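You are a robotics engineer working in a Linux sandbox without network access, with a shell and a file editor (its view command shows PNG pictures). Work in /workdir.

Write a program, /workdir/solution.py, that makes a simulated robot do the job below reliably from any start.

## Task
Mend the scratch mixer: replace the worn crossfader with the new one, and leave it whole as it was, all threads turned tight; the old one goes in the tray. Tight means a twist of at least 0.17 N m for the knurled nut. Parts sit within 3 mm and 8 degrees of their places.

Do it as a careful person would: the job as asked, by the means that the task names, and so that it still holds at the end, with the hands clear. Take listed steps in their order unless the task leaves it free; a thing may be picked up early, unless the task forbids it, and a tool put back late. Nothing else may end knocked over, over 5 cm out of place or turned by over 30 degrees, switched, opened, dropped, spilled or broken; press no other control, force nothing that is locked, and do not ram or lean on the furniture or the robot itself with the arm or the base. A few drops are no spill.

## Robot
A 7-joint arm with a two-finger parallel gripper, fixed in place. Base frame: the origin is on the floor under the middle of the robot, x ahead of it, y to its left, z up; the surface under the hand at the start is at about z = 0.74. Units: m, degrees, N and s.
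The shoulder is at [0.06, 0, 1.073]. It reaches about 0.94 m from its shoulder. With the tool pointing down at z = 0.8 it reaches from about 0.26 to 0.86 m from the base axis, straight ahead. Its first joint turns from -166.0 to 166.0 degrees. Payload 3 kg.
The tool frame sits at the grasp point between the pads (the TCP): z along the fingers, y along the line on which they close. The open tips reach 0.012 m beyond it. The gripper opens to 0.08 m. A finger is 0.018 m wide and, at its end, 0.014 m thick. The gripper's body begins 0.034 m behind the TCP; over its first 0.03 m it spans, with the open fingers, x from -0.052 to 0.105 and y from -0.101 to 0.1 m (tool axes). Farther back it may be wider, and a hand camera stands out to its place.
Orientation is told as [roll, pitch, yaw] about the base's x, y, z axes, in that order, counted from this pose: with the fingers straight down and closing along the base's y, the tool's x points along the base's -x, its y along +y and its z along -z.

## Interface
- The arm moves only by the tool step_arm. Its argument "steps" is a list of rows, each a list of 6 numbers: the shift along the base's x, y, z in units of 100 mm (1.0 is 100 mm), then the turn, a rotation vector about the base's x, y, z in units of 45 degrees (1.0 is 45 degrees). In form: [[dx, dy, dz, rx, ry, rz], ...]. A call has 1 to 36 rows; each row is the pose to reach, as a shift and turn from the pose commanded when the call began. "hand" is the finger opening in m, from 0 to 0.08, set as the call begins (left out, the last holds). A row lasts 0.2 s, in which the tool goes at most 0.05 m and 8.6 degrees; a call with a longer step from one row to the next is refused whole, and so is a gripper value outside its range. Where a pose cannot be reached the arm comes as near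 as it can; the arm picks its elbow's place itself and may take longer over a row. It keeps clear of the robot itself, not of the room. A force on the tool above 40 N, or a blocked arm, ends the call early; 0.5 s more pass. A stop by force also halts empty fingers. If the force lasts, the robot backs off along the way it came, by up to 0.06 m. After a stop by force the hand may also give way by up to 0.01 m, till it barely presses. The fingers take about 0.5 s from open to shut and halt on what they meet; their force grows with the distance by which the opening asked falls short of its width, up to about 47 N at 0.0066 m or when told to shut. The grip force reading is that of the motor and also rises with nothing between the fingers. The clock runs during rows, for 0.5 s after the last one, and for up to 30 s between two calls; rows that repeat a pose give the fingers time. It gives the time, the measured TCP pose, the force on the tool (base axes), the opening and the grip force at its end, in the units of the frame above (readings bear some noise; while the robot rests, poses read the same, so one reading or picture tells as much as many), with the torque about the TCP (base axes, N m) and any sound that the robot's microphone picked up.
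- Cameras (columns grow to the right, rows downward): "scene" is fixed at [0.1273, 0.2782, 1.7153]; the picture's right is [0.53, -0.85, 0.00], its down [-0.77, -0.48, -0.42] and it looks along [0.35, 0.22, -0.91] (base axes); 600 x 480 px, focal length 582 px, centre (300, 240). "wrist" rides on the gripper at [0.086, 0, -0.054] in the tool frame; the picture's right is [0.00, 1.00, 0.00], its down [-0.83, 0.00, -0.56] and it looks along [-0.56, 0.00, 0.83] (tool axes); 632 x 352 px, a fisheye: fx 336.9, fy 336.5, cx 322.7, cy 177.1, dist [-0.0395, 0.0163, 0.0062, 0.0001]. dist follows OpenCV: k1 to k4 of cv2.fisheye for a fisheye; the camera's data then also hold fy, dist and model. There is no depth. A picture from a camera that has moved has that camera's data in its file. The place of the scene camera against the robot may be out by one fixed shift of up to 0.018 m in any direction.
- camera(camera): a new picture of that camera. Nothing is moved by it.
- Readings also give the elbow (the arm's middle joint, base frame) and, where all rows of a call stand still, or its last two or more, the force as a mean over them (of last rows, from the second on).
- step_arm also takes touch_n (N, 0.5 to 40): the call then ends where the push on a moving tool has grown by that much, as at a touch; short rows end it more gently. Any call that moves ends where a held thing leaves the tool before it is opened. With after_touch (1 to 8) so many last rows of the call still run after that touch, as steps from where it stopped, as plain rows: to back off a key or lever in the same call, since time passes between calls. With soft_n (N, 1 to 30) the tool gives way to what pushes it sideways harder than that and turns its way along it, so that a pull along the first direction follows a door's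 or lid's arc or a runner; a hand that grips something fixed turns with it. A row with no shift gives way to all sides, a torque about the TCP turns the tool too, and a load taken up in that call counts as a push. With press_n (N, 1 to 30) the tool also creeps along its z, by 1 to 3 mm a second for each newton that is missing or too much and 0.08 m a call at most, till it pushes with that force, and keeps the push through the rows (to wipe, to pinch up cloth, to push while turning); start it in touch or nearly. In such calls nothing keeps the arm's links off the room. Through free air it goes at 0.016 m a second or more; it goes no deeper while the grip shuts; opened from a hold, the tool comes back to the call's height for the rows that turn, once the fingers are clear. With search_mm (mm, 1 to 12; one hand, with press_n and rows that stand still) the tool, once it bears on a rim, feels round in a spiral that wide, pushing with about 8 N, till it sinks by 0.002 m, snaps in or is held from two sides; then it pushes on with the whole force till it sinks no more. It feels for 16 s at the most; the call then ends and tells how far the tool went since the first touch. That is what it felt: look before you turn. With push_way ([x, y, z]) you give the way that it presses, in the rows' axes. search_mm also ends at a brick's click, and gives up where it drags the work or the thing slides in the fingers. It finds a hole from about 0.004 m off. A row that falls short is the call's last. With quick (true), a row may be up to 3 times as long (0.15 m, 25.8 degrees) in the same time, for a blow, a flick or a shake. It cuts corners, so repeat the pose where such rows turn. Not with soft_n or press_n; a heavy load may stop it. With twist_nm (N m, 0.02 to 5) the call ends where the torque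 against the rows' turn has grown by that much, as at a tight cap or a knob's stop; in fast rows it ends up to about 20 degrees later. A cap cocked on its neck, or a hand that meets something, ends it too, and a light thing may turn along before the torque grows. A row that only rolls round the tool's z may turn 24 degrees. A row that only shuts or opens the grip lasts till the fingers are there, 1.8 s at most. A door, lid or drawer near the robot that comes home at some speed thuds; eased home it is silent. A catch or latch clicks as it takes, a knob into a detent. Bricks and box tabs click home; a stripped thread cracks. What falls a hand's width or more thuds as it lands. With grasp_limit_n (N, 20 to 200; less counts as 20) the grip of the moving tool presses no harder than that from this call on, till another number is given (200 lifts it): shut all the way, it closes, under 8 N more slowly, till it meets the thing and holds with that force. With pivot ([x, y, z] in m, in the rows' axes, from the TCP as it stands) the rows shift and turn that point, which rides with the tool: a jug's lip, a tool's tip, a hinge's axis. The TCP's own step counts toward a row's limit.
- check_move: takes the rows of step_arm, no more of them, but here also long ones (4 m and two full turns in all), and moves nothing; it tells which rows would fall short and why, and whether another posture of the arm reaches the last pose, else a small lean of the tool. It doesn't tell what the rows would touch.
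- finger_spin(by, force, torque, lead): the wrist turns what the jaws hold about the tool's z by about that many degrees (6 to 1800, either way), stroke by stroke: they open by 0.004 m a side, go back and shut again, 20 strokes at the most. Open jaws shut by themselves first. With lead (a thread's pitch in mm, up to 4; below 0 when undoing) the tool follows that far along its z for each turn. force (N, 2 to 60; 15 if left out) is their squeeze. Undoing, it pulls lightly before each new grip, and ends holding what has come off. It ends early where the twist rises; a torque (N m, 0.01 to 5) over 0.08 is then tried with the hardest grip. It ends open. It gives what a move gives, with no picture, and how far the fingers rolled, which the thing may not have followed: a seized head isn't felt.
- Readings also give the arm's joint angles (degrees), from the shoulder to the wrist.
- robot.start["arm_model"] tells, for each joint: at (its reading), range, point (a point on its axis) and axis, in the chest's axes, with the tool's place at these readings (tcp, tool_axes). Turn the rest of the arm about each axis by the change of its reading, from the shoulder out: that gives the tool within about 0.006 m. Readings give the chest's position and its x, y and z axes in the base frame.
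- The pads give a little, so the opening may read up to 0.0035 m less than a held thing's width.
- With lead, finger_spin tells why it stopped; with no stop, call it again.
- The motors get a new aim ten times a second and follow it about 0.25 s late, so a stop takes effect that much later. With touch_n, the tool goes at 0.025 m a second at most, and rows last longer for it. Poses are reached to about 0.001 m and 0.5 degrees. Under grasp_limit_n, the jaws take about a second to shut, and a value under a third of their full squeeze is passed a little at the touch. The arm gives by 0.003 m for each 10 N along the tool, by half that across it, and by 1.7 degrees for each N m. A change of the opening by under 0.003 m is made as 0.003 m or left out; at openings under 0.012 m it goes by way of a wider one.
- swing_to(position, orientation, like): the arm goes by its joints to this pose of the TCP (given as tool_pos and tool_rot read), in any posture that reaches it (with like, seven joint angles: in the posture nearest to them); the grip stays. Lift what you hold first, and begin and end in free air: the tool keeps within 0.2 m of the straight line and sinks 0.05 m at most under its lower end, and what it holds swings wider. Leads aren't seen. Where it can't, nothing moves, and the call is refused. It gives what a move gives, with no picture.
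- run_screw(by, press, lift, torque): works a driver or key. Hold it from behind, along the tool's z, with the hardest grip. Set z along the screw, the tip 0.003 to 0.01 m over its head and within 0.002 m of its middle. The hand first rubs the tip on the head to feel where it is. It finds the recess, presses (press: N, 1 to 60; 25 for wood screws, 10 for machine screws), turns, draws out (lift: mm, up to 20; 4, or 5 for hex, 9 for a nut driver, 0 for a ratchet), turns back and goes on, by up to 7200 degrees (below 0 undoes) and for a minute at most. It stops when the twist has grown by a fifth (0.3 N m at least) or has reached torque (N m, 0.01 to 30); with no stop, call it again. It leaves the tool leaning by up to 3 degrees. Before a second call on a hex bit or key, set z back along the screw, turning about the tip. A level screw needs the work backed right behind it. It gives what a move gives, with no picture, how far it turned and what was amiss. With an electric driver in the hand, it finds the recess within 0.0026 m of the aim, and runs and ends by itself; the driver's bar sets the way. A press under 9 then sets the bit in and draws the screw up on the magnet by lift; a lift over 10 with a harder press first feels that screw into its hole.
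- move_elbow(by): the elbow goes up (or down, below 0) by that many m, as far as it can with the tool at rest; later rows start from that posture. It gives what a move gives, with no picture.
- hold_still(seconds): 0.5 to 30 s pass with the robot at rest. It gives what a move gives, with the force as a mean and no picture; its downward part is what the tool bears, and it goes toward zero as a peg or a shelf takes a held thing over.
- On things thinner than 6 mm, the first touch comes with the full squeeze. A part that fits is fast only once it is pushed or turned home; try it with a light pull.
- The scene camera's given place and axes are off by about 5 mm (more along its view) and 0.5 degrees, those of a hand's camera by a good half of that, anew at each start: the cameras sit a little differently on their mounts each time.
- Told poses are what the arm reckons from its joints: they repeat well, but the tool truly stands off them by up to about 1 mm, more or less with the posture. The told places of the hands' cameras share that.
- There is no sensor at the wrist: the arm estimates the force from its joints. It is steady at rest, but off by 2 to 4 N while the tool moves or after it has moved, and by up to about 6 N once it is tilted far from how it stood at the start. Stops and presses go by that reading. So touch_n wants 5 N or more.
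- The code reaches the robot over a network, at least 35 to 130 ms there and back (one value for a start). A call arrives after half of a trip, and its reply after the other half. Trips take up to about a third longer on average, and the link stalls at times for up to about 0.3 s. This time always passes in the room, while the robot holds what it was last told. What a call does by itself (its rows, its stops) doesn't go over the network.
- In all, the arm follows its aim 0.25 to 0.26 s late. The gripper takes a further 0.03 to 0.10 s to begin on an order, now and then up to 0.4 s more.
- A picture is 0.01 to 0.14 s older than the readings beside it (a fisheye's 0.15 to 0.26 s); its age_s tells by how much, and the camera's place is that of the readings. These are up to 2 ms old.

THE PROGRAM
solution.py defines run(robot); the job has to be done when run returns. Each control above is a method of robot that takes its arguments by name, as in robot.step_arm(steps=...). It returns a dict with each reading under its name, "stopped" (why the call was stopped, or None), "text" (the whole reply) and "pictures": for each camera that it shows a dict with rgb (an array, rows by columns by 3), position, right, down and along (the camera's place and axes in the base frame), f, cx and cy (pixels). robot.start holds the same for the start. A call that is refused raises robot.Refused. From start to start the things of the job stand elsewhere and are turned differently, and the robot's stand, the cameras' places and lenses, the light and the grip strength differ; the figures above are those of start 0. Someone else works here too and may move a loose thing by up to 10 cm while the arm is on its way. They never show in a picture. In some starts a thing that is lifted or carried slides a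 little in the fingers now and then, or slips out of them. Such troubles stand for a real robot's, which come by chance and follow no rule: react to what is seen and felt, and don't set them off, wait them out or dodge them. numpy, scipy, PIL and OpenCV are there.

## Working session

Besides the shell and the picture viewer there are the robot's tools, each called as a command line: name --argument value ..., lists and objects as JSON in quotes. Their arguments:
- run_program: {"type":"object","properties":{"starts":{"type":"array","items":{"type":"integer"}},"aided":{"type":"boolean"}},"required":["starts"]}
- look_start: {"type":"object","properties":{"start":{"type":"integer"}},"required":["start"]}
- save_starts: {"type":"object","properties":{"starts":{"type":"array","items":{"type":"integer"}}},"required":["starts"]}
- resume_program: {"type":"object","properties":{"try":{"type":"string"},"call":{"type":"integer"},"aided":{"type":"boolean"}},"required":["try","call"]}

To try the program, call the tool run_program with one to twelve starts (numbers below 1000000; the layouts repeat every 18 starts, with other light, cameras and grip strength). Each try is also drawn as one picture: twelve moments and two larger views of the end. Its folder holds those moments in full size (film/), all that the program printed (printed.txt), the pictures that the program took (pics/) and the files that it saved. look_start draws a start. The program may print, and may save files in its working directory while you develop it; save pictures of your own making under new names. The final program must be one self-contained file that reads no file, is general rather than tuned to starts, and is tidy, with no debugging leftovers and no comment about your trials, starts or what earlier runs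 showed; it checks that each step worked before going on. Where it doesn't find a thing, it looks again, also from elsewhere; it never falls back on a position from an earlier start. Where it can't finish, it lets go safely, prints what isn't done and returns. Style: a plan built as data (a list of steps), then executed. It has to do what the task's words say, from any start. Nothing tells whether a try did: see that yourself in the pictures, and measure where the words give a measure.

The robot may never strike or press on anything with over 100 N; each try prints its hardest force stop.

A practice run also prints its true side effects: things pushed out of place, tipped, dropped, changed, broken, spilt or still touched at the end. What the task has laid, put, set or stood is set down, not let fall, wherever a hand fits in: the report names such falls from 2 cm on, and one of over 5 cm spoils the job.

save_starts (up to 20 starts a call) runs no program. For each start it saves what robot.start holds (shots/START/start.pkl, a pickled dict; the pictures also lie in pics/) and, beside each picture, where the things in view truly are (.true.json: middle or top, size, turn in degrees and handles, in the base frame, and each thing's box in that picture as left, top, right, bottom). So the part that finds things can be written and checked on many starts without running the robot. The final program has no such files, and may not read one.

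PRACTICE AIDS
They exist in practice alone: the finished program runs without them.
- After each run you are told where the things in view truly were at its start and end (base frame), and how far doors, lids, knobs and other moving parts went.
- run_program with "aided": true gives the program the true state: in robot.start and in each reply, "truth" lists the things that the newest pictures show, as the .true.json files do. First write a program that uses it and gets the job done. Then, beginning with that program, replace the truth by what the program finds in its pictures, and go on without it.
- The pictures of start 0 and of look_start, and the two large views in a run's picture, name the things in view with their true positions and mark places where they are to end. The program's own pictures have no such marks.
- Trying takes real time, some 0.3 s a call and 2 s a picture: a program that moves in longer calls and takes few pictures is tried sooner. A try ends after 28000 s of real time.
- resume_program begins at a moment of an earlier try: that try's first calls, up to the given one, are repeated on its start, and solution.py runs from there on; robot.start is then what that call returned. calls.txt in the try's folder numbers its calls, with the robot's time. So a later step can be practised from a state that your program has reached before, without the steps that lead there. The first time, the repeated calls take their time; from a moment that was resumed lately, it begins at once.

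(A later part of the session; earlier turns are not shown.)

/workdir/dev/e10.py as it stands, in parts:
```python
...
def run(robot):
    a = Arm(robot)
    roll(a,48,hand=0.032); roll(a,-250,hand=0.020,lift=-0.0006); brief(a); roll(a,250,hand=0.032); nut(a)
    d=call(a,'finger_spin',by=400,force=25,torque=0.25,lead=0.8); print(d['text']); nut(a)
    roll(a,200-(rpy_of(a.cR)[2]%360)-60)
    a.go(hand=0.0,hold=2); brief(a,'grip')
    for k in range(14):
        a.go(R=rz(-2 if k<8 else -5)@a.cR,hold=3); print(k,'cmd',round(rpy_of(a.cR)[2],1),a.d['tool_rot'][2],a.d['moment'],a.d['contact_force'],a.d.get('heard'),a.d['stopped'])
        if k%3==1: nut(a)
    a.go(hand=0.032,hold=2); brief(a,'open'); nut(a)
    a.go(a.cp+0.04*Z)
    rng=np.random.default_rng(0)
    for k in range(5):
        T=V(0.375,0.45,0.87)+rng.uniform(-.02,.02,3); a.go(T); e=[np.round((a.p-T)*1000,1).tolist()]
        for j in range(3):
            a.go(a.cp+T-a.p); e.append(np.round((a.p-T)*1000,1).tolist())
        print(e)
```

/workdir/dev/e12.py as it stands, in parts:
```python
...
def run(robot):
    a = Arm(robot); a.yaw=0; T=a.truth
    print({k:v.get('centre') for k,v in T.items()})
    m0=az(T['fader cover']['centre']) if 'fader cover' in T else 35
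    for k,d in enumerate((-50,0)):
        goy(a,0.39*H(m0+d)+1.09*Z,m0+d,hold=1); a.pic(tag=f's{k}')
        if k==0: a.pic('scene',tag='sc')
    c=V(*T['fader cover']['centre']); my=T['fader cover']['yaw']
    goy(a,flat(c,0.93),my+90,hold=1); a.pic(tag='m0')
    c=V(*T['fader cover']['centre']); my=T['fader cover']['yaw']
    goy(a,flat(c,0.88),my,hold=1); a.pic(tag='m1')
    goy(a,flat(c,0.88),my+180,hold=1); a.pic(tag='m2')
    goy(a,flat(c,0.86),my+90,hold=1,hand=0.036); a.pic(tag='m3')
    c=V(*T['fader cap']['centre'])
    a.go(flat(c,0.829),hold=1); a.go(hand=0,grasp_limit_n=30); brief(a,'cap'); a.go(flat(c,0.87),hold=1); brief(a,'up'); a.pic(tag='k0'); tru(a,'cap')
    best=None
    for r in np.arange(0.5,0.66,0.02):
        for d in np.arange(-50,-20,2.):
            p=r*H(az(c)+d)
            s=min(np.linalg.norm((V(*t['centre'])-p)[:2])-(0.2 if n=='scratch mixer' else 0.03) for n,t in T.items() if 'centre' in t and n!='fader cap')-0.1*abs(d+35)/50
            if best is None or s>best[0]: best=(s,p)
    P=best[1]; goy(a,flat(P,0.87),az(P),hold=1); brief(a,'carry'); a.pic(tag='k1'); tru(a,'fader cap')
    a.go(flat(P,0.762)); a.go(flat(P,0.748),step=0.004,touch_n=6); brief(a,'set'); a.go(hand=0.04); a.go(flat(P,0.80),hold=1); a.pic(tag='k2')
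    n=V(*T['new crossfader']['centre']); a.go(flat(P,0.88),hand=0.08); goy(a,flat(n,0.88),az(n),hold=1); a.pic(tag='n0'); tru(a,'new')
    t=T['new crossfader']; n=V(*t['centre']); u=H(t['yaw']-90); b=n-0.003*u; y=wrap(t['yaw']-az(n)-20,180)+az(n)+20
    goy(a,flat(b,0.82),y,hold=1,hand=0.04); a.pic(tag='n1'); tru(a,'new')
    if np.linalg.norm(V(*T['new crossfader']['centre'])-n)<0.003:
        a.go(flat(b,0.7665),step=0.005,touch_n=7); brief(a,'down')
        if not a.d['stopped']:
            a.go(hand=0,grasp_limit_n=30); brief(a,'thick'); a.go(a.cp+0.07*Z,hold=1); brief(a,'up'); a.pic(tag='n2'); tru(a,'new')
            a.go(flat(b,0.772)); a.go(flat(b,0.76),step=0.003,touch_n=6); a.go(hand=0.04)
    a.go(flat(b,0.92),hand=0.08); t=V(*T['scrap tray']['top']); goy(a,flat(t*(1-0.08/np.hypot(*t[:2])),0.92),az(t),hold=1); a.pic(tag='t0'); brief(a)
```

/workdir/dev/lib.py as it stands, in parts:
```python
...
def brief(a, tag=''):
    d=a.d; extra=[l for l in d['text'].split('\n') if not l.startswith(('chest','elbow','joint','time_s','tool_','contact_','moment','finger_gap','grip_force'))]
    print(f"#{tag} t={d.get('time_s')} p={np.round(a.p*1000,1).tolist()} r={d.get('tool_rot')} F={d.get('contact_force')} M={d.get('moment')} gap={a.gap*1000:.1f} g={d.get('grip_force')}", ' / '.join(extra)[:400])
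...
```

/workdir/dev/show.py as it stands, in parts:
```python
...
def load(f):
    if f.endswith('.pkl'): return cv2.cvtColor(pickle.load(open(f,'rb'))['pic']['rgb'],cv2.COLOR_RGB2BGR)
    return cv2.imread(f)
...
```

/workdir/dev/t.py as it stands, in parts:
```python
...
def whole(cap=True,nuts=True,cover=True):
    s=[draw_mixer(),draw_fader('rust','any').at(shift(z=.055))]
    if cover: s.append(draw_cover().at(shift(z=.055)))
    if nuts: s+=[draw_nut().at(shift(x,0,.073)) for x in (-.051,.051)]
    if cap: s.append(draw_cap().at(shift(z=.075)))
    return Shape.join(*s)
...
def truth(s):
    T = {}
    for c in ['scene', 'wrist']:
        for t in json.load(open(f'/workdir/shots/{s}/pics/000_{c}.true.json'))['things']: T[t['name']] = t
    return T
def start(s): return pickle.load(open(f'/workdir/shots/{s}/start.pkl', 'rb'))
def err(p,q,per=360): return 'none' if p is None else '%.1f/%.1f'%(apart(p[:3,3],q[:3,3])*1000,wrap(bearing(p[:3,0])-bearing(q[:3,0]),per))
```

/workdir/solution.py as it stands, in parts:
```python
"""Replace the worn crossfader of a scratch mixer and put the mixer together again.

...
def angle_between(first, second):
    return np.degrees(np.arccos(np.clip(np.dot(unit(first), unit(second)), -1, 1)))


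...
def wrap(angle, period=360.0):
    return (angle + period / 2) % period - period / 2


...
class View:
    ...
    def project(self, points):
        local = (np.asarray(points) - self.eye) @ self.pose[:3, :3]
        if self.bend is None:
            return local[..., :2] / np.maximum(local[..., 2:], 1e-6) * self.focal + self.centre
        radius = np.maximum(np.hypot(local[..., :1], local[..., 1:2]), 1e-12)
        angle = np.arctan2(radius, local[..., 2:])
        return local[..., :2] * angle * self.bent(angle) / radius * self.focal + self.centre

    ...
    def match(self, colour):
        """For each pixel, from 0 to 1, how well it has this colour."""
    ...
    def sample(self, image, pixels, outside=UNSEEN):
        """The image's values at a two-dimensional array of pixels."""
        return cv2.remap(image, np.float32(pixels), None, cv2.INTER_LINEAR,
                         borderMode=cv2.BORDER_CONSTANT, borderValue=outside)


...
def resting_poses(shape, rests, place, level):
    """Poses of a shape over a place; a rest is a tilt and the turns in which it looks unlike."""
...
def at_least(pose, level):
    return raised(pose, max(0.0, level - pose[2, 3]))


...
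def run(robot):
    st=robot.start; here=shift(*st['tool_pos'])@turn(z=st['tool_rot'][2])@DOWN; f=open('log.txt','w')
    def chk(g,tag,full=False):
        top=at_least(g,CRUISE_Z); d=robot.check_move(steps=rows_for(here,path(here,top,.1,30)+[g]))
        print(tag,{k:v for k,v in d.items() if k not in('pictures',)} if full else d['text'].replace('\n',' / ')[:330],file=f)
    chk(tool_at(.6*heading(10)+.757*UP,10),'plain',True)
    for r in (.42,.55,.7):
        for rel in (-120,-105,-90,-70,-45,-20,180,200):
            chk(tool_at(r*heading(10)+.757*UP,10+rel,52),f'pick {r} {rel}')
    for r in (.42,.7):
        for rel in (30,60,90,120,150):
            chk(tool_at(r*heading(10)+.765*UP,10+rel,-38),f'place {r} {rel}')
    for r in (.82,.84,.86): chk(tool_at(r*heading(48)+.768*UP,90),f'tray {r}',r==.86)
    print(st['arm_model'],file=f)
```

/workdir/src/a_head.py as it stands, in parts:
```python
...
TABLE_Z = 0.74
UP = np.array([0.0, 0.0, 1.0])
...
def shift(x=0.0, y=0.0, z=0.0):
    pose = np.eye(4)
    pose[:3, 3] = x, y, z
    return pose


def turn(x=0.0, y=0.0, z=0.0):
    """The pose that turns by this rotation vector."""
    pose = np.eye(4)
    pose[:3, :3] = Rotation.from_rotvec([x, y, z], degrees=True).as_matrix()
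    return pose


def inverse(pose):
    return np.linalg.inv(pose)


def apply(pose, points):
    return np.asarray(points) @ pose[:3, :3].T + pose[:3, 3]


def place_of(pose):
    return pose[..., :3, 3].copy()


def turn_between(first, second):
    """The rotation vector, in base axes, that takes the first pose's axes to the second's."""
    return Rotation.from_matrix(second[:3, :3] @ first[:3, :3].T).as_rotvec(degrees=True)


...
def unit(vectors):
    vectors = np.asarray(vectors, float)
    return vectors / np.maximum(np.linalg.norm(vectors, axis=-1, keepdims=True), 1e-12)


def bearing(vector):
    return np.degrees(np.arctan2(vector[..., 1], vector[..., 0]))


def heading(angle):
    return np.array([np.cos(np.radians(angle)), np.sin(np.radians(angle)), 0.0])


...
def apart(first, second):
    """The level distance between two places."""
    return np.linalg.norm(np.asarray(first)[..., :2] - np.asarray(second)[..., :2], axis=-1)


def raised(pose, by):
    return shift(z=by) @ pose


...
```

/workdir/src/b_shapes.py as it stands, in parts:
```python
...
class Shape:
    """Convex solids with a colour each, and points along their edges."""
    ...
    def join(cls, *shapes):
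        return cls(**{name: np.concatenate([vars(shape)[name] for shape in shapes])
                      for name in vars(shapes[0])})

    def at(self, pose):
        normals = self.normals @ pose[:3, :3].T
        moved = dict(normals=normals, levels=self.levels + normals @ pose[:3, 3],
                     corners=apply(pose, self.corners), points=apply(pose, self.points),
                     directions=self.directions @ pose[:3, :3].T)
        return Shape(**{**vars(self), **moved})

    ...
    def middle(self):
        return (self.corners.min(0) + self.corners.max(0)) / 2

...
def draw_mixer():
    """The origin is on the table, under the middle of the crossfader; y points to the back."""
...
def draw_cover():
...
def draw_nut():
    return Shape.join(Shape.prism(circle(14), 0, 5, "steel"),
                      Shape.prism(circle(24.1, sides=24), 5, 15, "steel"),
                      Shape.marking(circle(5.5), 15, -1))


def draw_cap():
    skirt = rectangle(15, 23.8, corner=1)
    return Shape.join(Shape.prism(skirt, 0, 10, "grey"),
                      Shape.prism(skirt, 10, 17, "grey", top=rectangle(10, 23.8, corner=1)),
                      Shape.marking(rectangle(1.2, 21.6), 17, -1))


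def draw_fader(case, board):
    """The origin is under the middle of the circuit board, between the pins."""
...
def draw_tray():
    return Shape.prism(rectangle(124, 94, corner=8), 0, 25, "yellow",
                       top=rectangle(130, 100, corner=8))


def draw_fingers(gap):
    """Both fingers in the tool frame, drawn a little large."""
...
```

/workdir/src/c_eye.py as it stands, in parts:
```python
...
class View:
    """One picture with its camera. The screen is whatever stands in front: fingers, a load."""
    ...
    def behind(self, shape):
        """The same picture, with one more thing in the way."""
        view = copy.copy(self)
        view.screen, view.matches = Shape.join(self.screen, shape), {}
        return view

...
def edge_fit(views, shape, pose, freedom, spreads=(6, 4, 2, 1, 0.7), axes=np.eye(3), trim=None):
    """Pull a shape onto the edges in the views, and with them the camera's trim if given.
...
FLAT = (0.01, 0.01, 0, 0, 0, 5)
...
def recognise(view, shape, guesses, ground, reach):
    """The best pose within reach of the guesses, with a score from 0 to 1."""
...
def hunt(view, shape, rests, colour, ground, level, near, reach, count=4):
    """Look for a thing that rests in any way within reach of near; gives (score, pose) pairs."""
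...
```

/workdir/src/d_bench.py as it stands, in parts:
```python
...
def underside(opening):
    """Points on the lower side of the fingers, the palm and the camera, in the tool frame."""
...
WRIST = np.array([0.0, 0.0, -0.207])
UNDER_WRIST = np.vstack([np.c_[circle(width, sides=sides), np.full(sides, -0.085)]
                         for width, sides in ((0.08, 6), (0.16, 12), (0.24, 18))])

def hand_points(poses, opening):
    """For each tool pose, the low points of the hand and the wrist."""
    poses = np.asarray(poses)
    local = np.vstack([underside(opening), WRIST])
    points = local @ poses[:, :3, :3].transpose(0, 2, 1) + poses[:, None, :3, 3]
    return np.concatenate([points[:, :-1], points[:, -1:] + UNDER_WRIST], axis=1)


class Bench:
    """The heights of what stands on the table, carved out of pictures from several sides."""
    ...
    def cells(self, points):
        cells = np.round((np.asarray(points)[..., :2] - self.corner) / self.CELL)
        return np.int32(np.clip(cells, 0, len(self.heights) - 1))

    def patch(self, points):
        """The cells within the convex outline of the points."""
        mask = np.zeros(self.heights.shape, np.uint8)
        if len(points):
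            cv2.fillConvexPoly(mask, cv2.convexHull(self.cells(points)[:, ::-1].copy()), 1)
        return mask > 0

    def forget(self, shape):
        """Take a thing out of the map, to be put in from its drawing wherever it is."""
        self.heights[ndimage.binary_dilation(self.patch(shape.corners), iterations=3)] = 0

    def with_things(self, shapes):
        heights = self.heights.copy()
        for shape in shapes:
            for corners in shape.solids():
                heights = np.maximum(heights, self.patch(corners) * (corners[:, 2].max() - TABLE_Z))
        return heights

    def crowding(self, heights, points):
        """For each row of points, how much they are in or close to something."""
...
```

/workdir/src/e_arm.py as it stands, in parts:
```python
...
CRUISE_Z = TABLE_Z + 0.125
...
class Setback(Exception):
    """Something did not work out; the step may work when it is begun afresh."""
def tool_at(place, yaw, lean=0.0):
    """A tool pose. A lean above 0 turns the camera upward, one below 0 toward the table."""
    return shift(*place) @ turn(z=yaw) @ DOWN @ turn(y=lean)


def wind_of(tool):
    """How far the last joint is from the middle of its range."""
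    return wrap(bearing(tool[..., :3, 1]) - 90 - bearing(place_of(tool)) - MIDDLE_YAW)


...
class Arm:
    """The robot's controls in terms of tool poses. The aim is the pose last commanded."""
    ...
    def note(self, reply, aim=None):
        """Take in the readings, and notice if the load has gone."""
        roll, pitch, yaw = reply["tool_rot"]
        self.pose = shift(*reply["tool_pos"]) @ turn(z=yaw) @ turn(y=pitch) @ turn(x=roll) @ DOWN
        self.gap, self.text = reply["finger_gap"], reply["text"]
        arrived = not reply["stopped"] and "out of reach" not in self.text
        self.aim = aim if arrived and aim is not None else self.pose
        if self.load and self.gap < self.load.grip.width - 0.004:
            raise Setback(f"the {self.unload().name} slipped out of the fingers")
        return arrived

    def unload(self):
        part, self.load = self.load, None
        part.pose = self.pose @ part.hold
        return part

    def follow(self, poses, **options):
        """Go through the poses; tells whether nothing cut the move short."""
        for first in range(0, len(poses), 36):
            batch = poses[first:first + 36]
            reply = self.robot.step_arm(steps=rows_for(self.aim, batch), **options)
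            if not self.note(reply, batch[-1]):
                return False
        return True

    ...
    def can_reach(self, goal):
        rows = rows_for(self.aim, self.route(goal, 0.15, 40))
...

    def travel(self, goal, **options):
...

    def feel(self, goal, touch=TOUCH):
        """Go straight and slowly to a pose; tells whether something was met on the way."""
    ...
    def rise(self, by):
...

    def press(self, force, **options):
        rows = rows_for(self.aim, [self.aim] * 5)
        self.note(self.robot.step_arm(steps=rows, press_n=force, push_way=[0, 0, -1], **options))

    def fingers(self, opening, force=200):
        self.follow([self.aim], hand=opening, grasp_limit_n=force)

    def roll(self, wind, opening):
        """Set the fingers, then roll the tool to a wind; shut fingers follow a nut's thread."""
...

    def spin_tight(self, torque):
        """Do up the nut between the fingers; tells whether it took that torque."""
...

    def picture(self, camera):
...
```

```bash
cd /workdir && python3 - <<'EOF'
p='src/e_arm.py'; s=open(p).read()
s=s.replace('''        self.shoulder = np.array(robot.start["arm_model"]["joints"][1]["point"]) \\
            + robot.start["chest position"]
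''','''        self.shoulder = np.add(robot.start["chest position"], robot.start["arm_model"]["point"][1])
''')
open(p,'w').write(s)
EOF
cat > src/f_parts.py <<'EOF'


# ------------------------------------------------------------------ the things of the job

UPRIGHT = np.eye(4)
HALF_TURN, FULL_TURN = range(0, 180, 20), range(0, 360, 20)
MIXER_TOP, TRAY_FLOOR, NUT_HEIGHT = 0.055, 0.004, 0.015

# A grip is the tool's pose in the part's frame, with the part's width and the opening before.
Grip = namedtuple("Grip", "frame width opening force")
# A fit is the part's pose on the mixer, how far above that it first meets it, and its push.
Fit = namedtuple("Fit", "seat entry push")


class Part:
    """A thing, the ways in which it can rest, and what is known of it.

    It is seated on the mixer, or held (hold is its pose in the tool frame), or loose at pose.
    """

    def __init__(self, name, shape, colour, rests, top_grip=None, fit=None, seated=True):
        self.name, self.shape, self.colour, self.rests = name, shape, colour, rests
        self.top_grip, self.fit, self.seated = top_grip, fit, seated
        self.pose = self.hold = self.grip = None

    def placed(self):
        return self.shape.at(self.pose)

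    def upright(self):
        return self.pose[2, 2] > 0.9


def make_parts():
    on_side, on_end, on_top = turn(x=90), turn(y=90), turn(x=180)
    fader = dict(rests=[(on_side, FULL_TURN), (UPRIGHT, HALF_TURN)],
                 top_grip=Grip(tool_at((0, 0, 0.014), 180), 0.0215, 0.04, 45),
                 fit=Fit(shift(z=MIXER_TOP), 0.010, 26))
    parts = [
        Part("cap", draw_cap(), "grey",
             [(UPRIGHT, HALF_TURN), (on_end, FULL_TURN), (on_side, FULL_TURN)],
             Grip(tool_at((0, 0, 0.014), 90), 0.0147, 0.036, 35), Fit(shift(z=0.075), 0.010, 15)),
        Part("cover", draw_cover(), "red", [(UPRIGHT, HALF_TURN)],
             Grip(tool_at((0, 0, 0.015), 180), 0.0395, 0.06, 40),
             Fit(shift(z=MIXER_TOP), 0.028, 8)),
        Part("worn fader", draw_fader("rust", "any"), "rust", **fader),
        Part("new fader", draw_fader("steel", "board"), "grey", seated=False, **fader),
        Part("tray", draw_tray(), "yellow", [(UPRIGHT, HALF_TURN)], seated=False),
    ]
    parts += [Part(f"{side} nut", draw_nut(), "grey",
                   [(UPRIGHT, [0]), (on_top, [0]), (on_side, FULL_TURN)],
                   Grip(tool_at((0, 0, 0.015), 180), 0.024, 0.04, 40),
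                   Fit(shift(x, 0, 0.073), 0.010, 6))
              for side, x in (("left", -0.051), ("right", 0.051))]
    return {part.name: part for part in parts}
EOF
cat > src/g_shop.py <<'EOF'


# ------------------------------------------------------------------ knowing where things are

# Tool places and yaws in the mixer's frame from which the hand camera's mounting is worked out.
CLOSE_UPS = [((0.07, -0.02, 0.15), 45), ((0.0, 0.0, 0.125), 90),
             ((-0.07, -0.02, 0.15), 135), ((0.0, 0.0, 0.13), 180)]
RECOGNISED = 0.47


def overview(azimuth):
    return tool_at(0.39 * heading(azimuth) + (TABLE_Z + 0.35) * UP, azimuth)


class Workshop:
    """The arm, the mixer, the parts and the room around them."""

    def __init__(self, robot):
        self.arm = Arm(robot)
        self.parts = make_parts()
        self.trim = np.eye(4)
        self.mixer = self.bench = None

    def look(self, tool=None, **options):
        """A view from the hand camera, from this pose if one is given."""
        if tool is not None:
            self.arm.travel(tool, **options)
        view = View(self.arm.picture("wrist"), self.trim,
                    draw_fingers(self.arm.gap).at(self.arm.pose))
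        return self.past_load(view) if self.arm.load else view

    def past_load(self, view):
        """See how the load now sits in the fingers; gives the view with the load in the way."""
        part, tool = self.arm.load, self.arm.pose
        tries = [edge_fit([view], part.shape, tool @ shift(z=slid) @ part.hold,
                          (0.004, 0.0007, 0.004, 1, 6, 1), axes=tool[:3, :3])
                 for slid in (0, 0.004)]
        pose, support, _ = max(tries, key=lambda found: found[1])
        seen = inverse(tool) @ pose
        moved = np.linalg.norm(place_of(seen) - place_of(part.hold)) > 0.0015
        if support > 0.45 and (moved or np.linalg.norm(turn_between(part.hold, seen)) > 3):
            part.hold = seen
        return view.behind(part.shape.at(tool @ part.hold))

    def assembly(self, without=None):
        return Shape.join(draw_mixer(), *[part.shape.at(part.fit.seat) for part in
                                          self.parts.values() if part.seated and part is not without])

    def loose(self, without=None):
        return [part for part in self.parts.values() if part.pose is not None
                and not part.seated and part not in (without, self.arm.load)]

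    def seat_of(self, part):
        return self.mixer @ part.fit.seat

    def find_mixer(self):
        """Pick the mixer out in a wide view, and make sure of it from above."""
        shape, ahead = self.assembly(), bearing(place_of(self.arm.pose))
        for side in (None, 0, 40, -40, 80, -80):
            view = View(self.arm.picture("scene")) if side is None \
                else self.look(overview(ahead + side))
            found = hunt(view, shape, [(UPRIGHT, range(0, 360, 15))], "black", "table",
                         TABLE_Z, 0.4 * heading(ahead), 0.7)
            score, pose = max(found, key=score_of, default=(0, None))
            if score > 0.4:
                view = self.look(pose @ tool_at((0, -0.04, 0.25), 90))
                score, pose = recognise(view, shape, [pose], "table", 0.04)
                if score > 0.4:
                    self.mixer = pose
                    return view
        raise Setback("the mixer is not to be found")

    def track_mixer(self, view):
        pose, support, _ = edge_fit([view], self.assembly(), self.mixer, (0.003, 0.003, 0, 0, 0, 1))
        if support < 0.45:
            self.find_mixer()
            raise Setback("the mixer was not where it had been")
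        self.mixer = pose

    def calibrate(self, views):
        views = views + [self.look(self.mixer @ tool_at(*close_up)) for close_up in CLOSE_UPS]
        mixer, support, trim = edge_fit(views, self.assembly(), self.mixer, FLAT,
                                        (8, 6, 4, 3, 2, 1, 0.7, 0.7), trim=np.eye(4))
        if support < 0.55:
            raise Setback("the views of the mixer do not agree")
        self.mixer, self.trim = mixer, trim
        return views

    def map_bench(self, views=()):
        """Map what stands on the table; the things of the job are kept apart from the map."""
        ahead = bearing(place_of(self.mixer))
        wide = [self.look(overview(ahead + side)) for side in (25, -10, -45)]
        self.bench = Bench(wide + list(views), 0.4 * heading(ahead))
        for shape in self.things():
            self.bench.forget(shape)
        return wide

    def things(self, without=None):
        return [self.assembly(without).at(self.mixer)] + [part.placed() for part in self.loose(without)]

    def surfaces(self, part):
        """The colour, the level and the cells of what a part may rest on."""
        found = [("black", TABLE_Z + MIXER_TOP, self.bench.patch(draw_mixer().at(self.mixer).corners))]
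        tray = self.parts["tray"]
        if tray.pose is not None and part is not tray:
            found.append(("yellow", TABLE_Z + TRAY_FLOOR, self.bench.patch(tray.placed().corners)))
        return found + [("table", TABLE_Z, self.bench.table & ~np.any([f[2] for f in found], 0))]

    def surface_under(self, part, pose):
        cell = tuple(self.bench.cells(apply(pose, part.shape.middle())))
        return next(((ground, level) for ground, level, cells in self.surfaces(part) if cells[cell]),
                    ("none", TABLE_Z))

    def sightings(self, part, view, near, reach):
        """The poses in which a view may show the part, the likeliest first."""
        alike = [other for other in self.loose(part) if other.colour == part.colour]
        alike = [place_of(other.pose) for other in alike] \
            + [place_of(self.seat_of(other)) for other in self.parts.values() if other.seated]
        found = [(score, pose) for ground, level, _ in self.surfaces(part)
                 for score, pose in hunt(view, part.shape, part.rests, part.colour, ground, level,
                                         near, reach)
                 if score > 0.3 and self.surface_under(part, pose)[0] == ground
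                 and all(apart(place_of(pose), place) > 0.012 for place in alike)]
        return sorted(found, key=score_of, reverse=True)

    def shows(self, view, part, pose):
        """Tells whether the part is at about this pose, and notes just where it is."""
        ground, _ = self.surface_under(part, pose)
        if ground == "none":
            return False
        score, pose = recognise(view, part.shape, [pose], ground, 0.015)
        if score > RECOGNISED:
            part.pose = pose
        return score > RECOGNISED

    def lookout(self, place, level, sides=(0, 45, -45, 90, -90, 135)):
        """The handiest pose at this level from which a place is in full view."""
        back = max(0.0, 0.45 * (level - CRUISE_Z))
        tools = [tool_at([*(place - back * heading(yaw))[:2], level], yaw)
                 for yaw in bearing(place) + np.array(sides)]
        tools += [shift(*-0.06 * heading(bearing(place))) @ tool for tool in tools]
        return tools[np.argmin(self.awkwardness(tools, 0.08) + 0.01 * np.arange(len(tools)))]

    def locate(self, part):
        """Find a loose part: where it was, then around there, then all over the bench."""
        tried = []

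        def is_at(pose):
            if any(np.abs(pose - other).max() < 0.01 for other in tried):
                return False
            tried.append(pose)
            return self.shows(self.look(self.lookout(place_of(pose), CRUISE_Z)), part, pose)

        ahead = bearing(place_of(self.mixer))
        searches = [(overview(ahead + side), 0.6 * heading(ahead + side), 0.4)
                    for side in (-10, 25, -45, -75, 55)]
        if part.pose is not None:
            near = place_of(part.pose)
            if is_at(part.pose):
                return
            searches[:0] = [(self.lookout(near, TABLE_Z + 0.2, sides), near, 0.2)
                            for sides in ((0, 30, -30), (90, 120, -90))]
        for tool, near, reach in searches:
            if any(is_at(pose) for _, pose in self.sightings(part, self.look(tool), near, reach)[:2]):
                return
        raise Setback(f"the {part.name} is not to be found")

    def standoff(self, part, view):
        """How far a part stands above its seat; a lot if it is not seen there."""
        seat = self.seat_of(part)
        view = view.behind(self.assembly(part).at(self.mixer))
        tries = [edge_fit([view], part.shape, raised(seat, height), (5e-4, 5e-4, 0.004, 0, 0, 0))
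                 for height in (0, 0.004, 0.008)]
        pose, support, _ = max(tries, key=lambda found: found[1])
        return pose[2, 3] - seat[2, 3] if support > 0.4 else np.inf

    def awkwardness(self, tools, opening, without=None, more=np.zeros((0, 3))):
        """For each tool pose, a cost for crowding and strain; more points may ride along."""
        tools = np.asarray(tools)
        heights = self.bench.with_things(self.things(without))
        points = np.concatenate([hand_points(tools, opening), carried(tools, more)], axis=1)
        stretch = np.linalg.norm(carried(tools, WRIST[None])[:, 0] - self.arm.shoulder, axis=1)
        wind = abs(wind_of(tools))
        leaning_along = abs((tools[:, :2, 2] * unit(tools[:, :2, 3])).sum(1))
        return (self.bench.crowding(heights, points) + 40 * np.maximum(stretch - 0.77, 0)
                + np.maximum(wind - 135, 0) / 30 + wind / 2000 + 0.5 * leaning_along ** 2)

    def first_in_reach(self, tools, costs):
        for index in np.argsort(costs)[:25]:
            if self.arm.can_reach(tools[index]):
                return index
        raise Setback("no pose is in reach")
EOF
python3 - <<'EOF'
p='/workdir/src/d_bench.py'; s=open(p).read()
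s=s.replace('''def hand_points(poses, opening):
    """For each tool pose, the low points of the hand and the wrist."""
    poses = np.asarray(poses)
    local = np.vstack([underside(opening), WRIST])
    points = local @ poses[:, :3, :3].transpose(0, 2, 1) + poses[:, None, :3, 3]
    return np.concatenate([points[:, :-1], points[:, -1:] + UNDER_WRIST], axis=1)
''','''def carried(poses, points):
    """For each pose, where these points of its frame are."""
    return points @ poses[:, :3, :3].transpose(0, 2, 1) + poses[:, None, :3, 3]


def hand_points(tools, opening):
    """For each tool pose, the low points of the hand and the wrist."""
    return np.concatenate([carried(tools, underside(opening)),
                           carried(tools, WRIST[None]) + UNDER_WRIST], axis=1)
''')
open(p,'w').write(s)
EOF
```

```text
(no output)
```

```bash
cd /workdir && python3 - <<'EOF'
p='/workdir/src/d_bench.py'; s=open(p).read()
s=s.replace('''    def forget(self, shape):''','''    def places(self):
        """A grid of places on the table, and how far each is from its edge."""
        cells = np.argwhere(self.table[::4, ::4]) * 4
        margins = self.CELL * ndimage.distance_transform_edt(self.table)
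        return self.corner + self.CELL * cells, margins[tuple(cells.T)]

    def block(self, points):
        self.heights = np.maximum(self.heights, 0.03 * self.patch(points))

    def forget(self, shape):''')
open(p,'w').write(s)
p='/workdir/src/f_parts.py'; s=open(p).read()
s=s.replace('''UPRIGHT = np.eye(4)
''','''UPRIGHT, ON_SIDE, ON_END, ON_TOP = np.eye(4), turn(x=90), turn(y=90), turn(x=180)
''').replace('''    on_side, on_end, on_top = turn(x=90), turn(y=90), turn(x=180)
''','').replace('on_side','ON_SIDE').replace('on_end','ON_END').replace('on_top','ON_TOP')
s=s.replace('''

class Part:''','''
# A fader on its side is stood up by a leaning hand that holds its ends; it is moved by its top edge.
TILTING_GRIP = Grip(inverse(ON_SIDE) @ tool_at((0, -0.011, 0.006), -90, 52), 0.0735, 0.08, 40)
MOVING_GRIPS = [Grip(inverse(ON_SIDE) @ tool_at((0, -0.007, 0.015), yaw + half), width, opening, 40)
                for yaw, width, opening in ((0, 0.0135, 0.04), (90, 0.0735, 0.08))
                for half in (0, 180)]


class Part:''')
s=s.replace('''    def upright(self):''','''    def is_nut(self):
        return self.name.endswith("nut")

    def upright(self):''')
open(p,'w').write(s)
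EOF
cat > src/h_hand.py <<'EOF'


# ------------------------------------------------------------------ handling

HOVER = 0.055
ROOMY = 0.8  # the awkwardness up to which a pose is good enough
ON_NUT = shift(z=NUT_HEIGHT) @ turn(z=-90)


def grasp(shop, part, grip):
    """Come down on a part and shut the fingers on it."""
    arm, tool = shop.arm, part.pose @ grip.frame
    arm.travel(raised(tool, 0.035), hand=grip.opening)
    if arm.feel(tool):
        raise Setback(f"the fingers met something on their way to the {part.name}")
    arm.fingers(0, grip.force)
    if abs(arm.gap - grip.width) > 0.003:
        raise Setback(f"the fingers missed the {part.name}")
    x, _, z = place_of(inverse(arm.pose) @ tool)
    part.grip, part.hold = grip, shift(x, 0, z) @ inverse(grip.frame)


def let_go(shop):
    part = shop.arm.unload()
    shop.arm.fingers(part.grip.opening)


def take(shop, part, grip):
    """Lift a loose part, after a last look from above."""
    view = shop.look(raised(part.pose @ grip.frame, HOVER), hand=grip.opening)
    if not shop.shows(view, part, part.pose):
        raise Setback(f"the {part.name} is no longer where it was")
    grasp(shop, part, grip)
    shop.arm.load = part
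    shop.arm.rise(HOVER)


def take_upright(shop, part):
    """Lift a standing part, the same way round as before where that is handy."""
    angles = np.arange(0, 360, 30 if part.is_nut() else 180)
    poses = [part.pose @ turn(z=angle) for angle in angles]
    tools = [pose @ part.top_grip.frame for pose in poses]
    costs = shop.awkwardness(tools, part.top_grip.opening, part) + abs(wrap(angles)) / 500
    part.pose = poses[shop.first_in_reach(tools, costs)]
    take(shop, part, part.top_grip)


def take_lying(shop, part):
    tools = [part.pose @ grip.frame for grip in MOVING_GRIPS]
    costs = [shop.awkwardness([tool], grip.opening, part)[0] + 3 * grip.width
             for tool, grip in zip(tools, MOVING_GRIPS)]
    take(shop, part, MOVING_GRIPS[shop.first_in_reach(tools, costs)])


def apron(part, pose):
    """Points on the table under and closely around a part."""
    corners = part.shape.at(pose).corners
    middle = corners.mean(0)
    outward = unit((corners - middle) * [1, 1, 0])
    hull = cv2.convexHull(np.float32(corners + 0.015 * outward)[:, :2])[:, 0]
    grid = middle[:2] + 0.012 * (np.argwhere(np.ones((17, 17))) - 8)
    grid = grid[[cv2.pointPolygonTest(hull, tuple(point), False) >= 0 for point in grid]]
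    return np.c_[grid, np.full(len(grid), TABLE_Z)]


def free_spot(shop, later=None):
    """The handiest pose for the load on the table; later is a tool pose that it must leave open."""
    part = shop.arm.load
    tilt = UPRIGHT if part.grip is part.top_grip else ON_SIDE
    rests = np.array(resting_poses(part.shape, [(tilt, range(0, 360, 15))], (0, 0), TABLE_Z))
    around = apply(part.hold @ inverse(rests[0]), apron(part, rests[0]))
    places, margins = shop.bench.places()
    radii, way = apart(places, (0, 0)), apart(places, place_of(shop.mixer))
    costs = 0.7 * way + 25 * np.maximum(0.07 + np.abs(part.shape.corners).max() - margins, 0)
    usable = (radii > 0.4) & (radii < 0.76) & (way < 0.6) & (costs < 1.5)
    poses = np.array([shift(*place) @ rests for place in places[usable]]).reshape(-1, 4, 4)
    tools = poses @ inverse(part.hold)
    costs = np.repeat(costs[usable], len(rests))
    costs += shop.awkwardness(tools, part.grip.opening, more=around)
    if later is not None:
        costs += shop.awkwardness(poses @ later, TILTING_GRIP.opening)
    return poses[shop.first_in_reach(tools if later is None else poses @ later, costs)]


def set_down(shop, pose, on_table=True):
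    """Lower the load till it bears, let go and draw back."""
    arm, part = shop.arm, shop.arm.load
    view = shop.look(raised(pose @ inverse(part.hold), HOVER))
    ground = apron(part, pose)
    taken = on_table and (view.sample(view.match("table"), view.project(ground)[None]) < 0.15).mean() > 0.15
    if not taken:
        tool = pose @ inverse(part.hold)
        arm.travel(raised(tool, 0.025))
        arm.feel(raised(tool, -0.009))
    height = (arm.pose @ part.hold)[2, 3] - pose[2, 3]
    if height > 0.006 and on_table:
        shop.bench.block(ground)
    if not -0.004 < height <= 0.006:
        raise Setback(f"the {part.name} does not come to rest where it is meant to")
    let_go(shop)
    part.pose = raised(part.pose, -height)
    arm.rise(HOVER)


def park(shop):
    """Put the load by. While the new fader lies on its side, a nut gets room to serve as its stand."""
    part, fader = shop.arm.load, shop.parts["new fader"]
    as_stand = part.is_nut() and not fader.seated and not fader.upright()
    set_down(shop, free_spot(shop, ON_NUT @ TILTING_GRIP.frame if as_stand else None))
    if not shop.shows(shop.look(), part, part.pose):
        shop.locate(part)


def stand_on_nut(shop):
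    """The best loose nut as a stand for the fader, the fader's pose on it, and the awkwardness."""
    found = []
    for nut in shop.loose():
        if nut.is_nut():
            poses = np.array([shift(*place_of(nut.pose)) @ turn(z=yaw) @ ON_NUT
                              for yaw in range(0, 360, 10)])
            costs = shop.awkwardness(poses @ TILTING_GRIP.frame, TILTING_GRIP.opening, nut)
            index = shop.first_in_reach(poses @ TILTING_GRIP.frame, costs)
            found.append((costs[index], nut, poses[index]))
    if not found:
        raise Setback("there is no nut to stand the fader on")
    return min(found, key=score_of)


def stand_up(shop, part):
    """See to it that a loose part stands upright."""
    arm = shop.arm
    for _ in range(4):
        if arm.load is not part:
            shop.locate(part)
            if part.upright():
                return
            tool = part.pose @ TILTING_GRIP.frame
            if shop.awkwardness([tool], TILTING_GRIP.opening, part)[0] < ROOMY and arm.can_reach(tool):
                take(shop, part, TILTING_GRIP)
            else:
                take_lying(shop, part)
        if part.grip is TILTING_GRIP:
            shop.locate(stand_on_nut(shop)[1])
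            set_down(shop, stand_on_nut(shop)[2], on_table=False)
        else:
            set_down(shop, free_spot(shop, TILTING_GRIP.frame))
    raise Setback(f"the {part.name} does not stay upright")


def spot_in_tray(shop):
    """The load's pose in the tray; for a far tray the hand leans outward."""
    part, tray = shop.arm.load, shop.parts["tray"]
    sideways = heading(bearing(place_of(tray.pose)) + 90)
    choices = [(x, y, lean, yaw) for x in (-0.02, -0.01, 0, 0.01, 0.02) for y in (-0.015, 0, 0.015)
               for lean in (0, 6, 12, 18) for yaw in range(0, 360, 15)]
    tools = np.array([shift(*apply(tray.pose, (x, y, 0))) @ turn(*-lean * sideways)
                      @ tool_at((0, 0, 0), yaw) for x, y, lean, yaw in choices])
    tips = underside(part.grip.opening)
    points = carried(tools, np.vstack([part.shape.at(part.hold).corners, tips[tips[:, 2] > -0.01]]))
    tools[:, 2, 3] += TABLE_Z + TRAY_FLOOR - points[..., 2].min(1)
    extent = abs(apply(inverse(tray.pose), points)[..., :2]).max(1)
    costs = (shop.awkwardness(tools, part.grip.opening, tray) + np.abs(choices) @ [4, 6, 0.03, 0]
             + 200 * np.maximum(extent - [0.055, 0.040], 0).sum(1))
    return tools[shop.first_in_reach(tools, costs)] @ part.hold
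EOF
cat > src/i_job.py <<'EOF'


# ------------------------------------------------------------------ the steps of the job

STROKE = 125  # a stroke of the wrist goes this far to either side of its middle
STROKES = 10  # enough for the length of a stud's thread
NUT_FREE, NUT_LIGHT, NUT_FIRM = 0.033, 0.021, 0.016
TIGHT = 0.26


def over_seat(shop, part):
    """Look at the mixer from above a part's seat, and note where it stands now."""
    tool = at_least(raised(shop.seat_of(part) @ part.top_grip.frame, 0.04), CRUISE_Z)
    view = shop.look(tool) if shop.arm.load else shop.look(tool, hand=0.07)
    shop.track_mixer(view)
    return view


def twirl(arm, way, squeeze, strokes):
    """Turn the nut between the fingers stroke by stroke: way 1 undoes it, way -1 does it up."""
    for _ in range(strokes):
        arm.roll(-way * STROKE, NUT_FREE)
        arm.roll(way * STROKE, squeeze)


def unseat(shop, part):
    """Take a part off the mixer."""
    arm = shop.arm
    height = shop.standoff(part, over_seat(shop, part))
    part.pose = raised(shop.seat_of(part), height if 0.002 < height < 0.02 else 0)
    grasp(shop, part, part.top_grip)
    if part.is_nut():
        twirl(arm, 1, NUT_FIRM, STROKES)
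        arm.roll(0, NUT_FREE)
        arm.fingers(0, part.grip.force)
    start = arm.aim
    arm.load, part.seated = part, False
    if arm.feel(raised(start, part.fit.entry + 0.008), part.fit.push + 5):
        arm.follow([start])
        let_go(shop)
        part.seated = True
        raise Setback(f"the {part.name} is still held fast")
    arm.rise(0.02)


def insert(shop, part):
    """Bring the load down on its seat, feel it in and push it home."""
    arm = shop.arm
    over_seat(shop, part)
    tool = shop.seat_of(part) @ inverse(part.hold)
    depth = 0.005 if part.is_nut() else 0.0

    def height():
        return arm.pose[2, 3] - tool[2, 3] - depth

    arm.travel(raised(tool, part.fit.entry + 0.008))
    arm.feel(raised(tool, -0.005))
    if height() > 0.002:
        arm.press(part.fit.push, search_mm=3)
    if height() > 0.003:
        raise Setback(f"the {part.name} does not go onto its seat")
    if not part.is_nut():
        arm.press(part.fit.push)


def screw_down(shop, nut):
    arm = shop.arm
    arm.roll(-STROKE, NUT_LIGHT)
    arm.unload()
    nut.seated = True
    twirl(arm, -1, NUT_LIGHT, STROKES - 1)
    arm.roll(0, NUT_FREE)
    arm.rise(0.03)
    over_seat(shop, nut)
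    nut.pose = shop.seat_of(nut)
    grasp(shop, nut, nut.top_grip)
    if not any(arm.spin_tight(TIGHT) for _ in range(4)):
        raise Setback(f"the {nut.name} does not get tight")


def check_seat(shop, part):
    if shop.standoff(part, over_seat(shop, part)) > 0.0025:
        view = shop.look(shop.mixer @ tool_at((0, 0, 0.13), 100))
        shop.track_mixer(view)
        if shop.standoff(part, view) > 0.0025:
            raise Setback(f"the {part.name} is not home")


def survey(shop):
    shop.calibrate([shop.find_mixer()])
    wide = shop.map_bench()
    for part in shop.parts["tray"], shop.parts["new fader"]:
        found = [sighting for view in wide[:2]
                 for sighting in shop.sightings(part, view, place_of(shop.mixer), 0.45)]
        part.pose = max(found, key=score_of, default=(0, None))[1]
        shop.locate(part)
        shop.bench.forget(part.placed())


def take_off(shop, part):
    if part.seated:
        unseat(shop, part)
    if shop.arm.load is part:
        park(shop)
    else:
        shop.locate(part)


def scrap(shop, part):
    def in_tray():
        shop.locate(part)
        return shop.surface_under(part, part.pose)[0] == "yellow"

    if part.seated:
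        unseat(shop, part)
    if shop.arm.load is not part:
        if in_tray():
            return
        (take_upright if part.upright() else take_lying)(shop, part)
    shop.locate(shop.parts["tray"])
    set_down(shop, spot_in_tray(shop), on_table=False)
    if not in_tray():
        raise Setback(f"the {part.name} is not in the tray")


def fit(shop, part):
    if part.seated:
        unseat(shop, part)
    if shop.arm.load is not part or part.grip is not part.top_grip:
        stand_up(shop, part)
        take_upright(shop, part)
    insert(shop, part)
    if part.is_nut():
        screw_down(shop, part)
    else:
        let_go(shop)
        part.seated = True
    shop.arm.rise(0.03)
    check_seat(shop, part)


def stand_clear(shop):
    shop.arm.travel(overview(bearing(place_of(shop.mixer))))


PLAN = [
    ("find the mixer, the tray and the new fader", survey),
    ("pull off the cap", take_off, "cap"),
    ("undo the right nut", take_off, "right nut"),
    ("stand the new fader on its pins' end", stand_up, "new fader"),
    ("undo the left nut", take_off, "left nut"),
    ("lift off the cover", take_off, "cover"),
    ("put the worn fader in the tray", scrap, "worn fader"),
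    ("plug in the new fader", fit, "new fader"),
    ("put the cover back", fit, "cover"),
    ("do the left nut up tight", fit, "left nut"),
    ("do the right nut up tight", fit, "right nut"),
    ("push the cap on", fit, "cap"),
    ("take the hand away", stand_clear),
]
ATTEMPTS = 6


def withdraw(arm):
    """Get up from the work; fingers that carry nothing let go first."""
    if not arm.load and arm.gap < 0.07:
        arm.fingers(min(arm.gap + 0.016, 0.08))
    arm.rise(max(CRUISE_Z - arm.aim[2, 3], 0.005))


def attempt(shop, title, action, *names):
    """Carry out one step, beginning afresh after a setback; tells whether it is done."""
    for count in range(ATTEMPTS):
        try:
            if count:
                withdraw(shop.arm)
            action(shop, *[shop.parts[name] for name in names])
            return True
        except (Setback, shop.arm.robot.Refused) as trouble:
            print(f"{title}: {trouble}")
    return False


def give_up(shop):
    if shop.arm.load:
        set_down(shop, free_spot(shop))
    withdraw(shop.arm)


def run(robot):
    shop = Workshop(robot)
    for index, step in enumerate(PLAN):
        if not attempt(shop, *step):
            attempt(shop, "let go", give_up)
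            print("Not done:", "; ".join(title for title, *_ in PLAN[index:]))
            return
    print("Done: the new fader is in, the mixer is whole and the worn fader is in the tray.")
EOF
cat > dev/hook.py <<'EOF'


# ---- dev hook
import pickle, time, traceback, sys
LOG = open('log.txt', 'w', buffering=1)
DEV = dict(n=0, truth=[], t=0, views=0)
def log(*a): print(f"[{DEV['n']:3d} {DEV['t']:6.1f}]", *a, file=LOG)
def _f(p): return 'None' if p is None else '(%.1f %.1f %.1f yaw %.1f tilt %.1f)' % (*(p[:3, 3] * 1000), bearing(p[:3, 0]), angle_between(p[:3, 2], UP))
TN = {'cap': 'fader cap', 'cover': 'fader cover', 'worn fader': 'worn crossfader', 'new fader': 'new crossfader', 'tray': 'scrap tray', 'left nut': 'knurled nut', 'right nut': 'knurled nut', 'mixer': 'scratch mixer'}
def _tr(name, near):
    c = [t for t in DEV['truth'] if t['name'] == TN[name]]
    if not c: return ''
    t = min(c, key=lambda t: np.linalg.norm(np.array(t.get('centre', t.get('top'))) - near))
    p = np.array(t.get('centre', t.get('top')))
    return 'TRUE d=%s yaw %s tilt %s' % (np.round((near - p) * 1000, 1).tolist(), t.get('yaw'), t.get('tilt'))
def _mid(part, pose): return apply(pose, part.shape.middle())
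class Spy:
    def __init__(s, r): s.r = r; s.start = r.start; s.Refused = r.Refused
    def __getattr__(s, name):
        def call(**kw):
            d = getattr(s.r, name)(**kw); DEV['n'] += 1; DEV['t'] = d.get('time_s', DEV['t'])
            if d.get('truth'): DEV['truth'] = d['truth']
            if name == 'camera': return d
            extra = [l for l in d['text'].split('\n') if not l.startswith(('chest', 'elbow', 'joint', 'time_s', 'tool_', 'contact_', 'moment', 'finger_gap', 'grip_force', 'every row', 'mean force'))]
            k = {a: b for a, b in kw.items() if a not in ('steps', 'quick', 'push_way', 'grasp_limit_n')}
            if name == 'check_move':
                if extra: log('   check', extra[0][:200])
            else: log('  ', name if name != 'step_arm' else f"x{len(kw['steps'])}", k or '', np.round(np.array(d['tool_pos']) * 1000, 1).tolist(), d['tool_rot'], 'F', d['contact_force'], 'gap %.1f' % (d['finger_gap'] * 1000), ' / '.join(extra).replace('the force on the tool changed by as much as was asked; the commanded pose now lies on the row\'s line, as far along as the tool got', 'TOUCH')[:300])
            return d
        return call
def _wrap(owner, name, after=None, before=None):
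    orig = owner[name] if isinstance(owner, dict) else getattr(owner, name)
    def w(*a, **k):
        if before: before(*a, **k)
        r = orig(*a, **k)
        if after: after(r, *a, **k)
        return r
    if isinstance(owner, dict): owner[name] = w
    else: setattr(owner, name, w)
G = globals()
def _state(shop): return {k: v for k, v in vars(shop).items() if k not in ('arm', 'bench', 'parts')} | {'parts': {n: {k: getattr(p, k) for k in ('pose', 'hold', 'seated')} for n, p in shop.parts.items()}, 'load': shop.arm.load and shop.arm.load.name, 'tool': shop.arm.pose, 'gap': shop.arm.gap}
def _pic(r, arm, camera):
    DEV['views'] += 1
    pickle.dump(dict(pic=r, state=_state(DEV['shop']), truth=DEV['truth']), open('v%03d.pkl' % DEV['views'], 'wb'))
    log('   view', DEV['views'], camera)
_wrap(Arm, 'picture', _pic)
_wrap(Workshop, '__init__', lambda r, s, robot: DEV.update(shop=s))
_wrap(G, 'edge_fit', lambda r, *a, **k: DEV.setdefault('sup', []).append(round(r[1], 2)))
_wrap(G, 'recognise', lambda r, *a, **k: DEV.update(rec=r))
_mx = lambda s: _f(s.mixer) + ' ' + _tr('mixer', apply(s.mixer, (0, .076, .0415)))
_wrap(Workshop, 'find_mixer', lambda r, s: log('found mixer %.2f' % DEV['rec'][0], _mx(s)))
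_wrap(Workshop, 'track_mixer', lambda r, s, v: log('mixer', DEV['sup'][-1], _mx(s)))
_wrap(Workshop, 'calibrate', lambda r, s, v: log('calibrated', DEV['sup'][-1], _mx(s), np.round(s.trim[:3, 3] * 1000, 1), np.round(turn_between(np.eye(4), s.trim), 2)))
_wrap(Workshop, 'map_bench', lambda r, s, *a: pickle.dump(vars(s.bench), open('bench.pkl', 'wb')))
_wrap(Workshop, 'shows', lambda r, s, v, p, pose: log('shows', p.name, r, '%.2f' % DEV['rec'][0], _f(DEV['rec'][1]), DEV['rec'][1] is not None and _tr(p.name, _mid(p, DEV['rec'][1]))))
_wrap(Workshop, 'sightings', lambda r, s, p, *a: log('sightings', p.name, [('%.2f' % sc, _f(po)) for sc, po in r]))
_wrap(Workshop, 'standoff', lambda r, s, p, v: log('standoff', p.name, '%.1f' % (r * 1000), DEV['sup'][-3:], _tr(p.name, _mid(p, s.seat_of(p)))))
_wrap(Workshop, 'past_load', lambda r, s, v: log('in hand', s.arm.load.name, DEV['sup'][-2:], 'off', np.round((place_of(s.arm.load.hold) - place_of(inverse(s.arm.load.grip.frame))) * 1000, 1), np.round(turn_between(inverse(s.arm.load.grip.frame), s.arm.load.hold), 1), _tr(s.arm.load.name, _mid(s.arm.load, s.arm.pose @ s.arm.load.hold))))
_wrap(Workshop, 'first_in_reach', lambda r, s, tools, costs: log('chose cost %.2f (best %.2f)' % (costs[r], min(costs)), _f(tools[r]), 'wind %.0f' % wind_of(tools[r])))
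_wrap(G, 'attempt', None, lambda shop, title, *a: log('=====', title))
_init = Setback.__init__
Setback.__init__ = lambda s, m: (log('!!!!! SETBACK', m), _init(s, m))[1]
_run = run
def run(robot):
    t0 = time.process_time()
    try: _run(Spy(robot))
    except Exception:
        log(traceback.format_exc()); print(traceback.format_exc()[-600:])
    print('t=%.0f calls=%d cpu=%.0f' % (DEV['t'], DEV['n'], time.process_time() - t0))
EOF
cat > build.sh <<'EOF'
#!/bin/bash
cd /workdir
if [ "$1" = final ]; then cat src/[a-z]_*.py > solution.py; else cat src/[a-z]_*.py dev/hook.py $1 > solution.py; fi
python3 -c "import ast;ast.parse(open('solution.py').read())" && wc -l solution.py
EOF
chmod +x build.sh; ./build.sh
cat > /tmp/t1.py <<'EOF'
exec(open('/workdir/dev/t.py').read())
shape=whole()
for s in range(18):
    st=start(s); T=truth(s); t0=time.time()
    v=View(st['pictures']['scene']); ahead=bearing(np.array(st['tool_pos']))
    found=hunt(v,shape,[(UPRIGHT,range(0,360,15))],'black','table',TABLE_Z,0.4*heading(ahead),0.7)
    c=T['fader cover']; q=shift(*c['centre'])@turn(z=c['yaw'])
    print(s,round(ahead),[(round(a,2),err(p,q)) for a,p in found],round(time.time()-t0,1))
EOF
python3 /tmp/t1.py
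```

```text
1477 solution.py
0 12 [(0.84, '14.1/0.2'), (0.19, '196.4/-79.5'), (0.23, '361.2/17.9'), (0.19, '486.7/-147.9')] 2.1
1 50 [(0.76, '8.7/-0.2'), (0.13, '380.8/-94.7'), (0.14, '291.1/-93.7'), (0.15, '447.6/175.9')] 2.2
2 70 [(0.79, '20.5/0.1'), (0.16, '440.6/5.6'), (0.19, '499.9/-84.0'), (0.14, '427.3/96.9')] 2.0
3 66 [(0.79, '11.9/-0.1'), (0.17, '358.6/88.2'), (0.19, '396.8/-2.6'), (0.18, '629.3/97.9')] 1.7
4 15 [(0.78, '21.0/0.1'), (0.2, '511.7/-93.2'), (0.13, '178.2/86.0'), (0.14, '225.9/-97.3')] 2.1
5 23 [(0.74, '17.1/0.3'), (0.1, '508.5/168.0'), (0.13, '251.7/14.8'), (0.12, '451.1/83.5')] 2.0
6 42 [(0.77, '5.5/-0.4'), (0.14, '516.1/164.2'), (0.11, '288.3/-96.0'), (0.11, '428.6/131.2')] 2.0
7 19 [(0.88, '13.8/0.4'), (0.13, '327.4/81.7'), (0.23, '557.9/-95.7'), (0.23, '464.1/-0.2')] 1.9
8 35 [(0.82, '12.8/0.3'), (0.15, '236.9/100.5'), (0.19, '386.0/4.1'), (0.15, '382.0/86.4')] 2.1
9 60 [(0.87, '13.3/0.2'), (0.11, '204.2/119.9'), (0.18, '402.5/20.5'), (0.14, '83.0/-9.3')] 2.1
10 3 [(0.85, '16.9/0.2'), (0.14, '390.2/-79.9'), (0.19, '394.1/83.3'), (0.18, '453.4/-2.5')] 2.0
11 12 [(0.84, '7.0/-0.7'), (0.11, '121.5/-173.5'), (0.14, '465.1/-157.0'), (0.16, '417.2/6.0')] 2.0
12 3 [(0.82, '18.2/-0.6'), (0.12, '278.5/171.2'), (0.29, '351.5/-14.1'), (0.14, '420.9/52.1')] 1.9
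13 42 [(0.77, '12.5/-0.0'), (0.24, '520.5/-96.0'), (0.23, '532.4/-96.4'), (0.17, '351.1/159.0')] 2.0
14 61 [(0.77, '11.8/-0.1'), (0.29, '654.4/-8.2'), (0.1, '378.0/-95.4'), (0.19, '418.8/-8.3')] 1.9
15 74 [(0.82, '10.9/-0.0'), (0.18, '526.6/101.5'), (0.2, '398.5/11.1'), (0.13, '174.1/-167.2')] 1.9
16 6 [(0.76, '12.4/-0.5'), (0.15, '406.4/-2.9'), (0.11, '524.1/-148.4'), (0.12, '312.3/-90.8')] 2.0
17 89 [(0.85, '12.7/0.7'), (0.16, '346.8/102.8'), (0.2, '391.3/6.5'), (0.21, '665.0/-89.1')] 1.8
```

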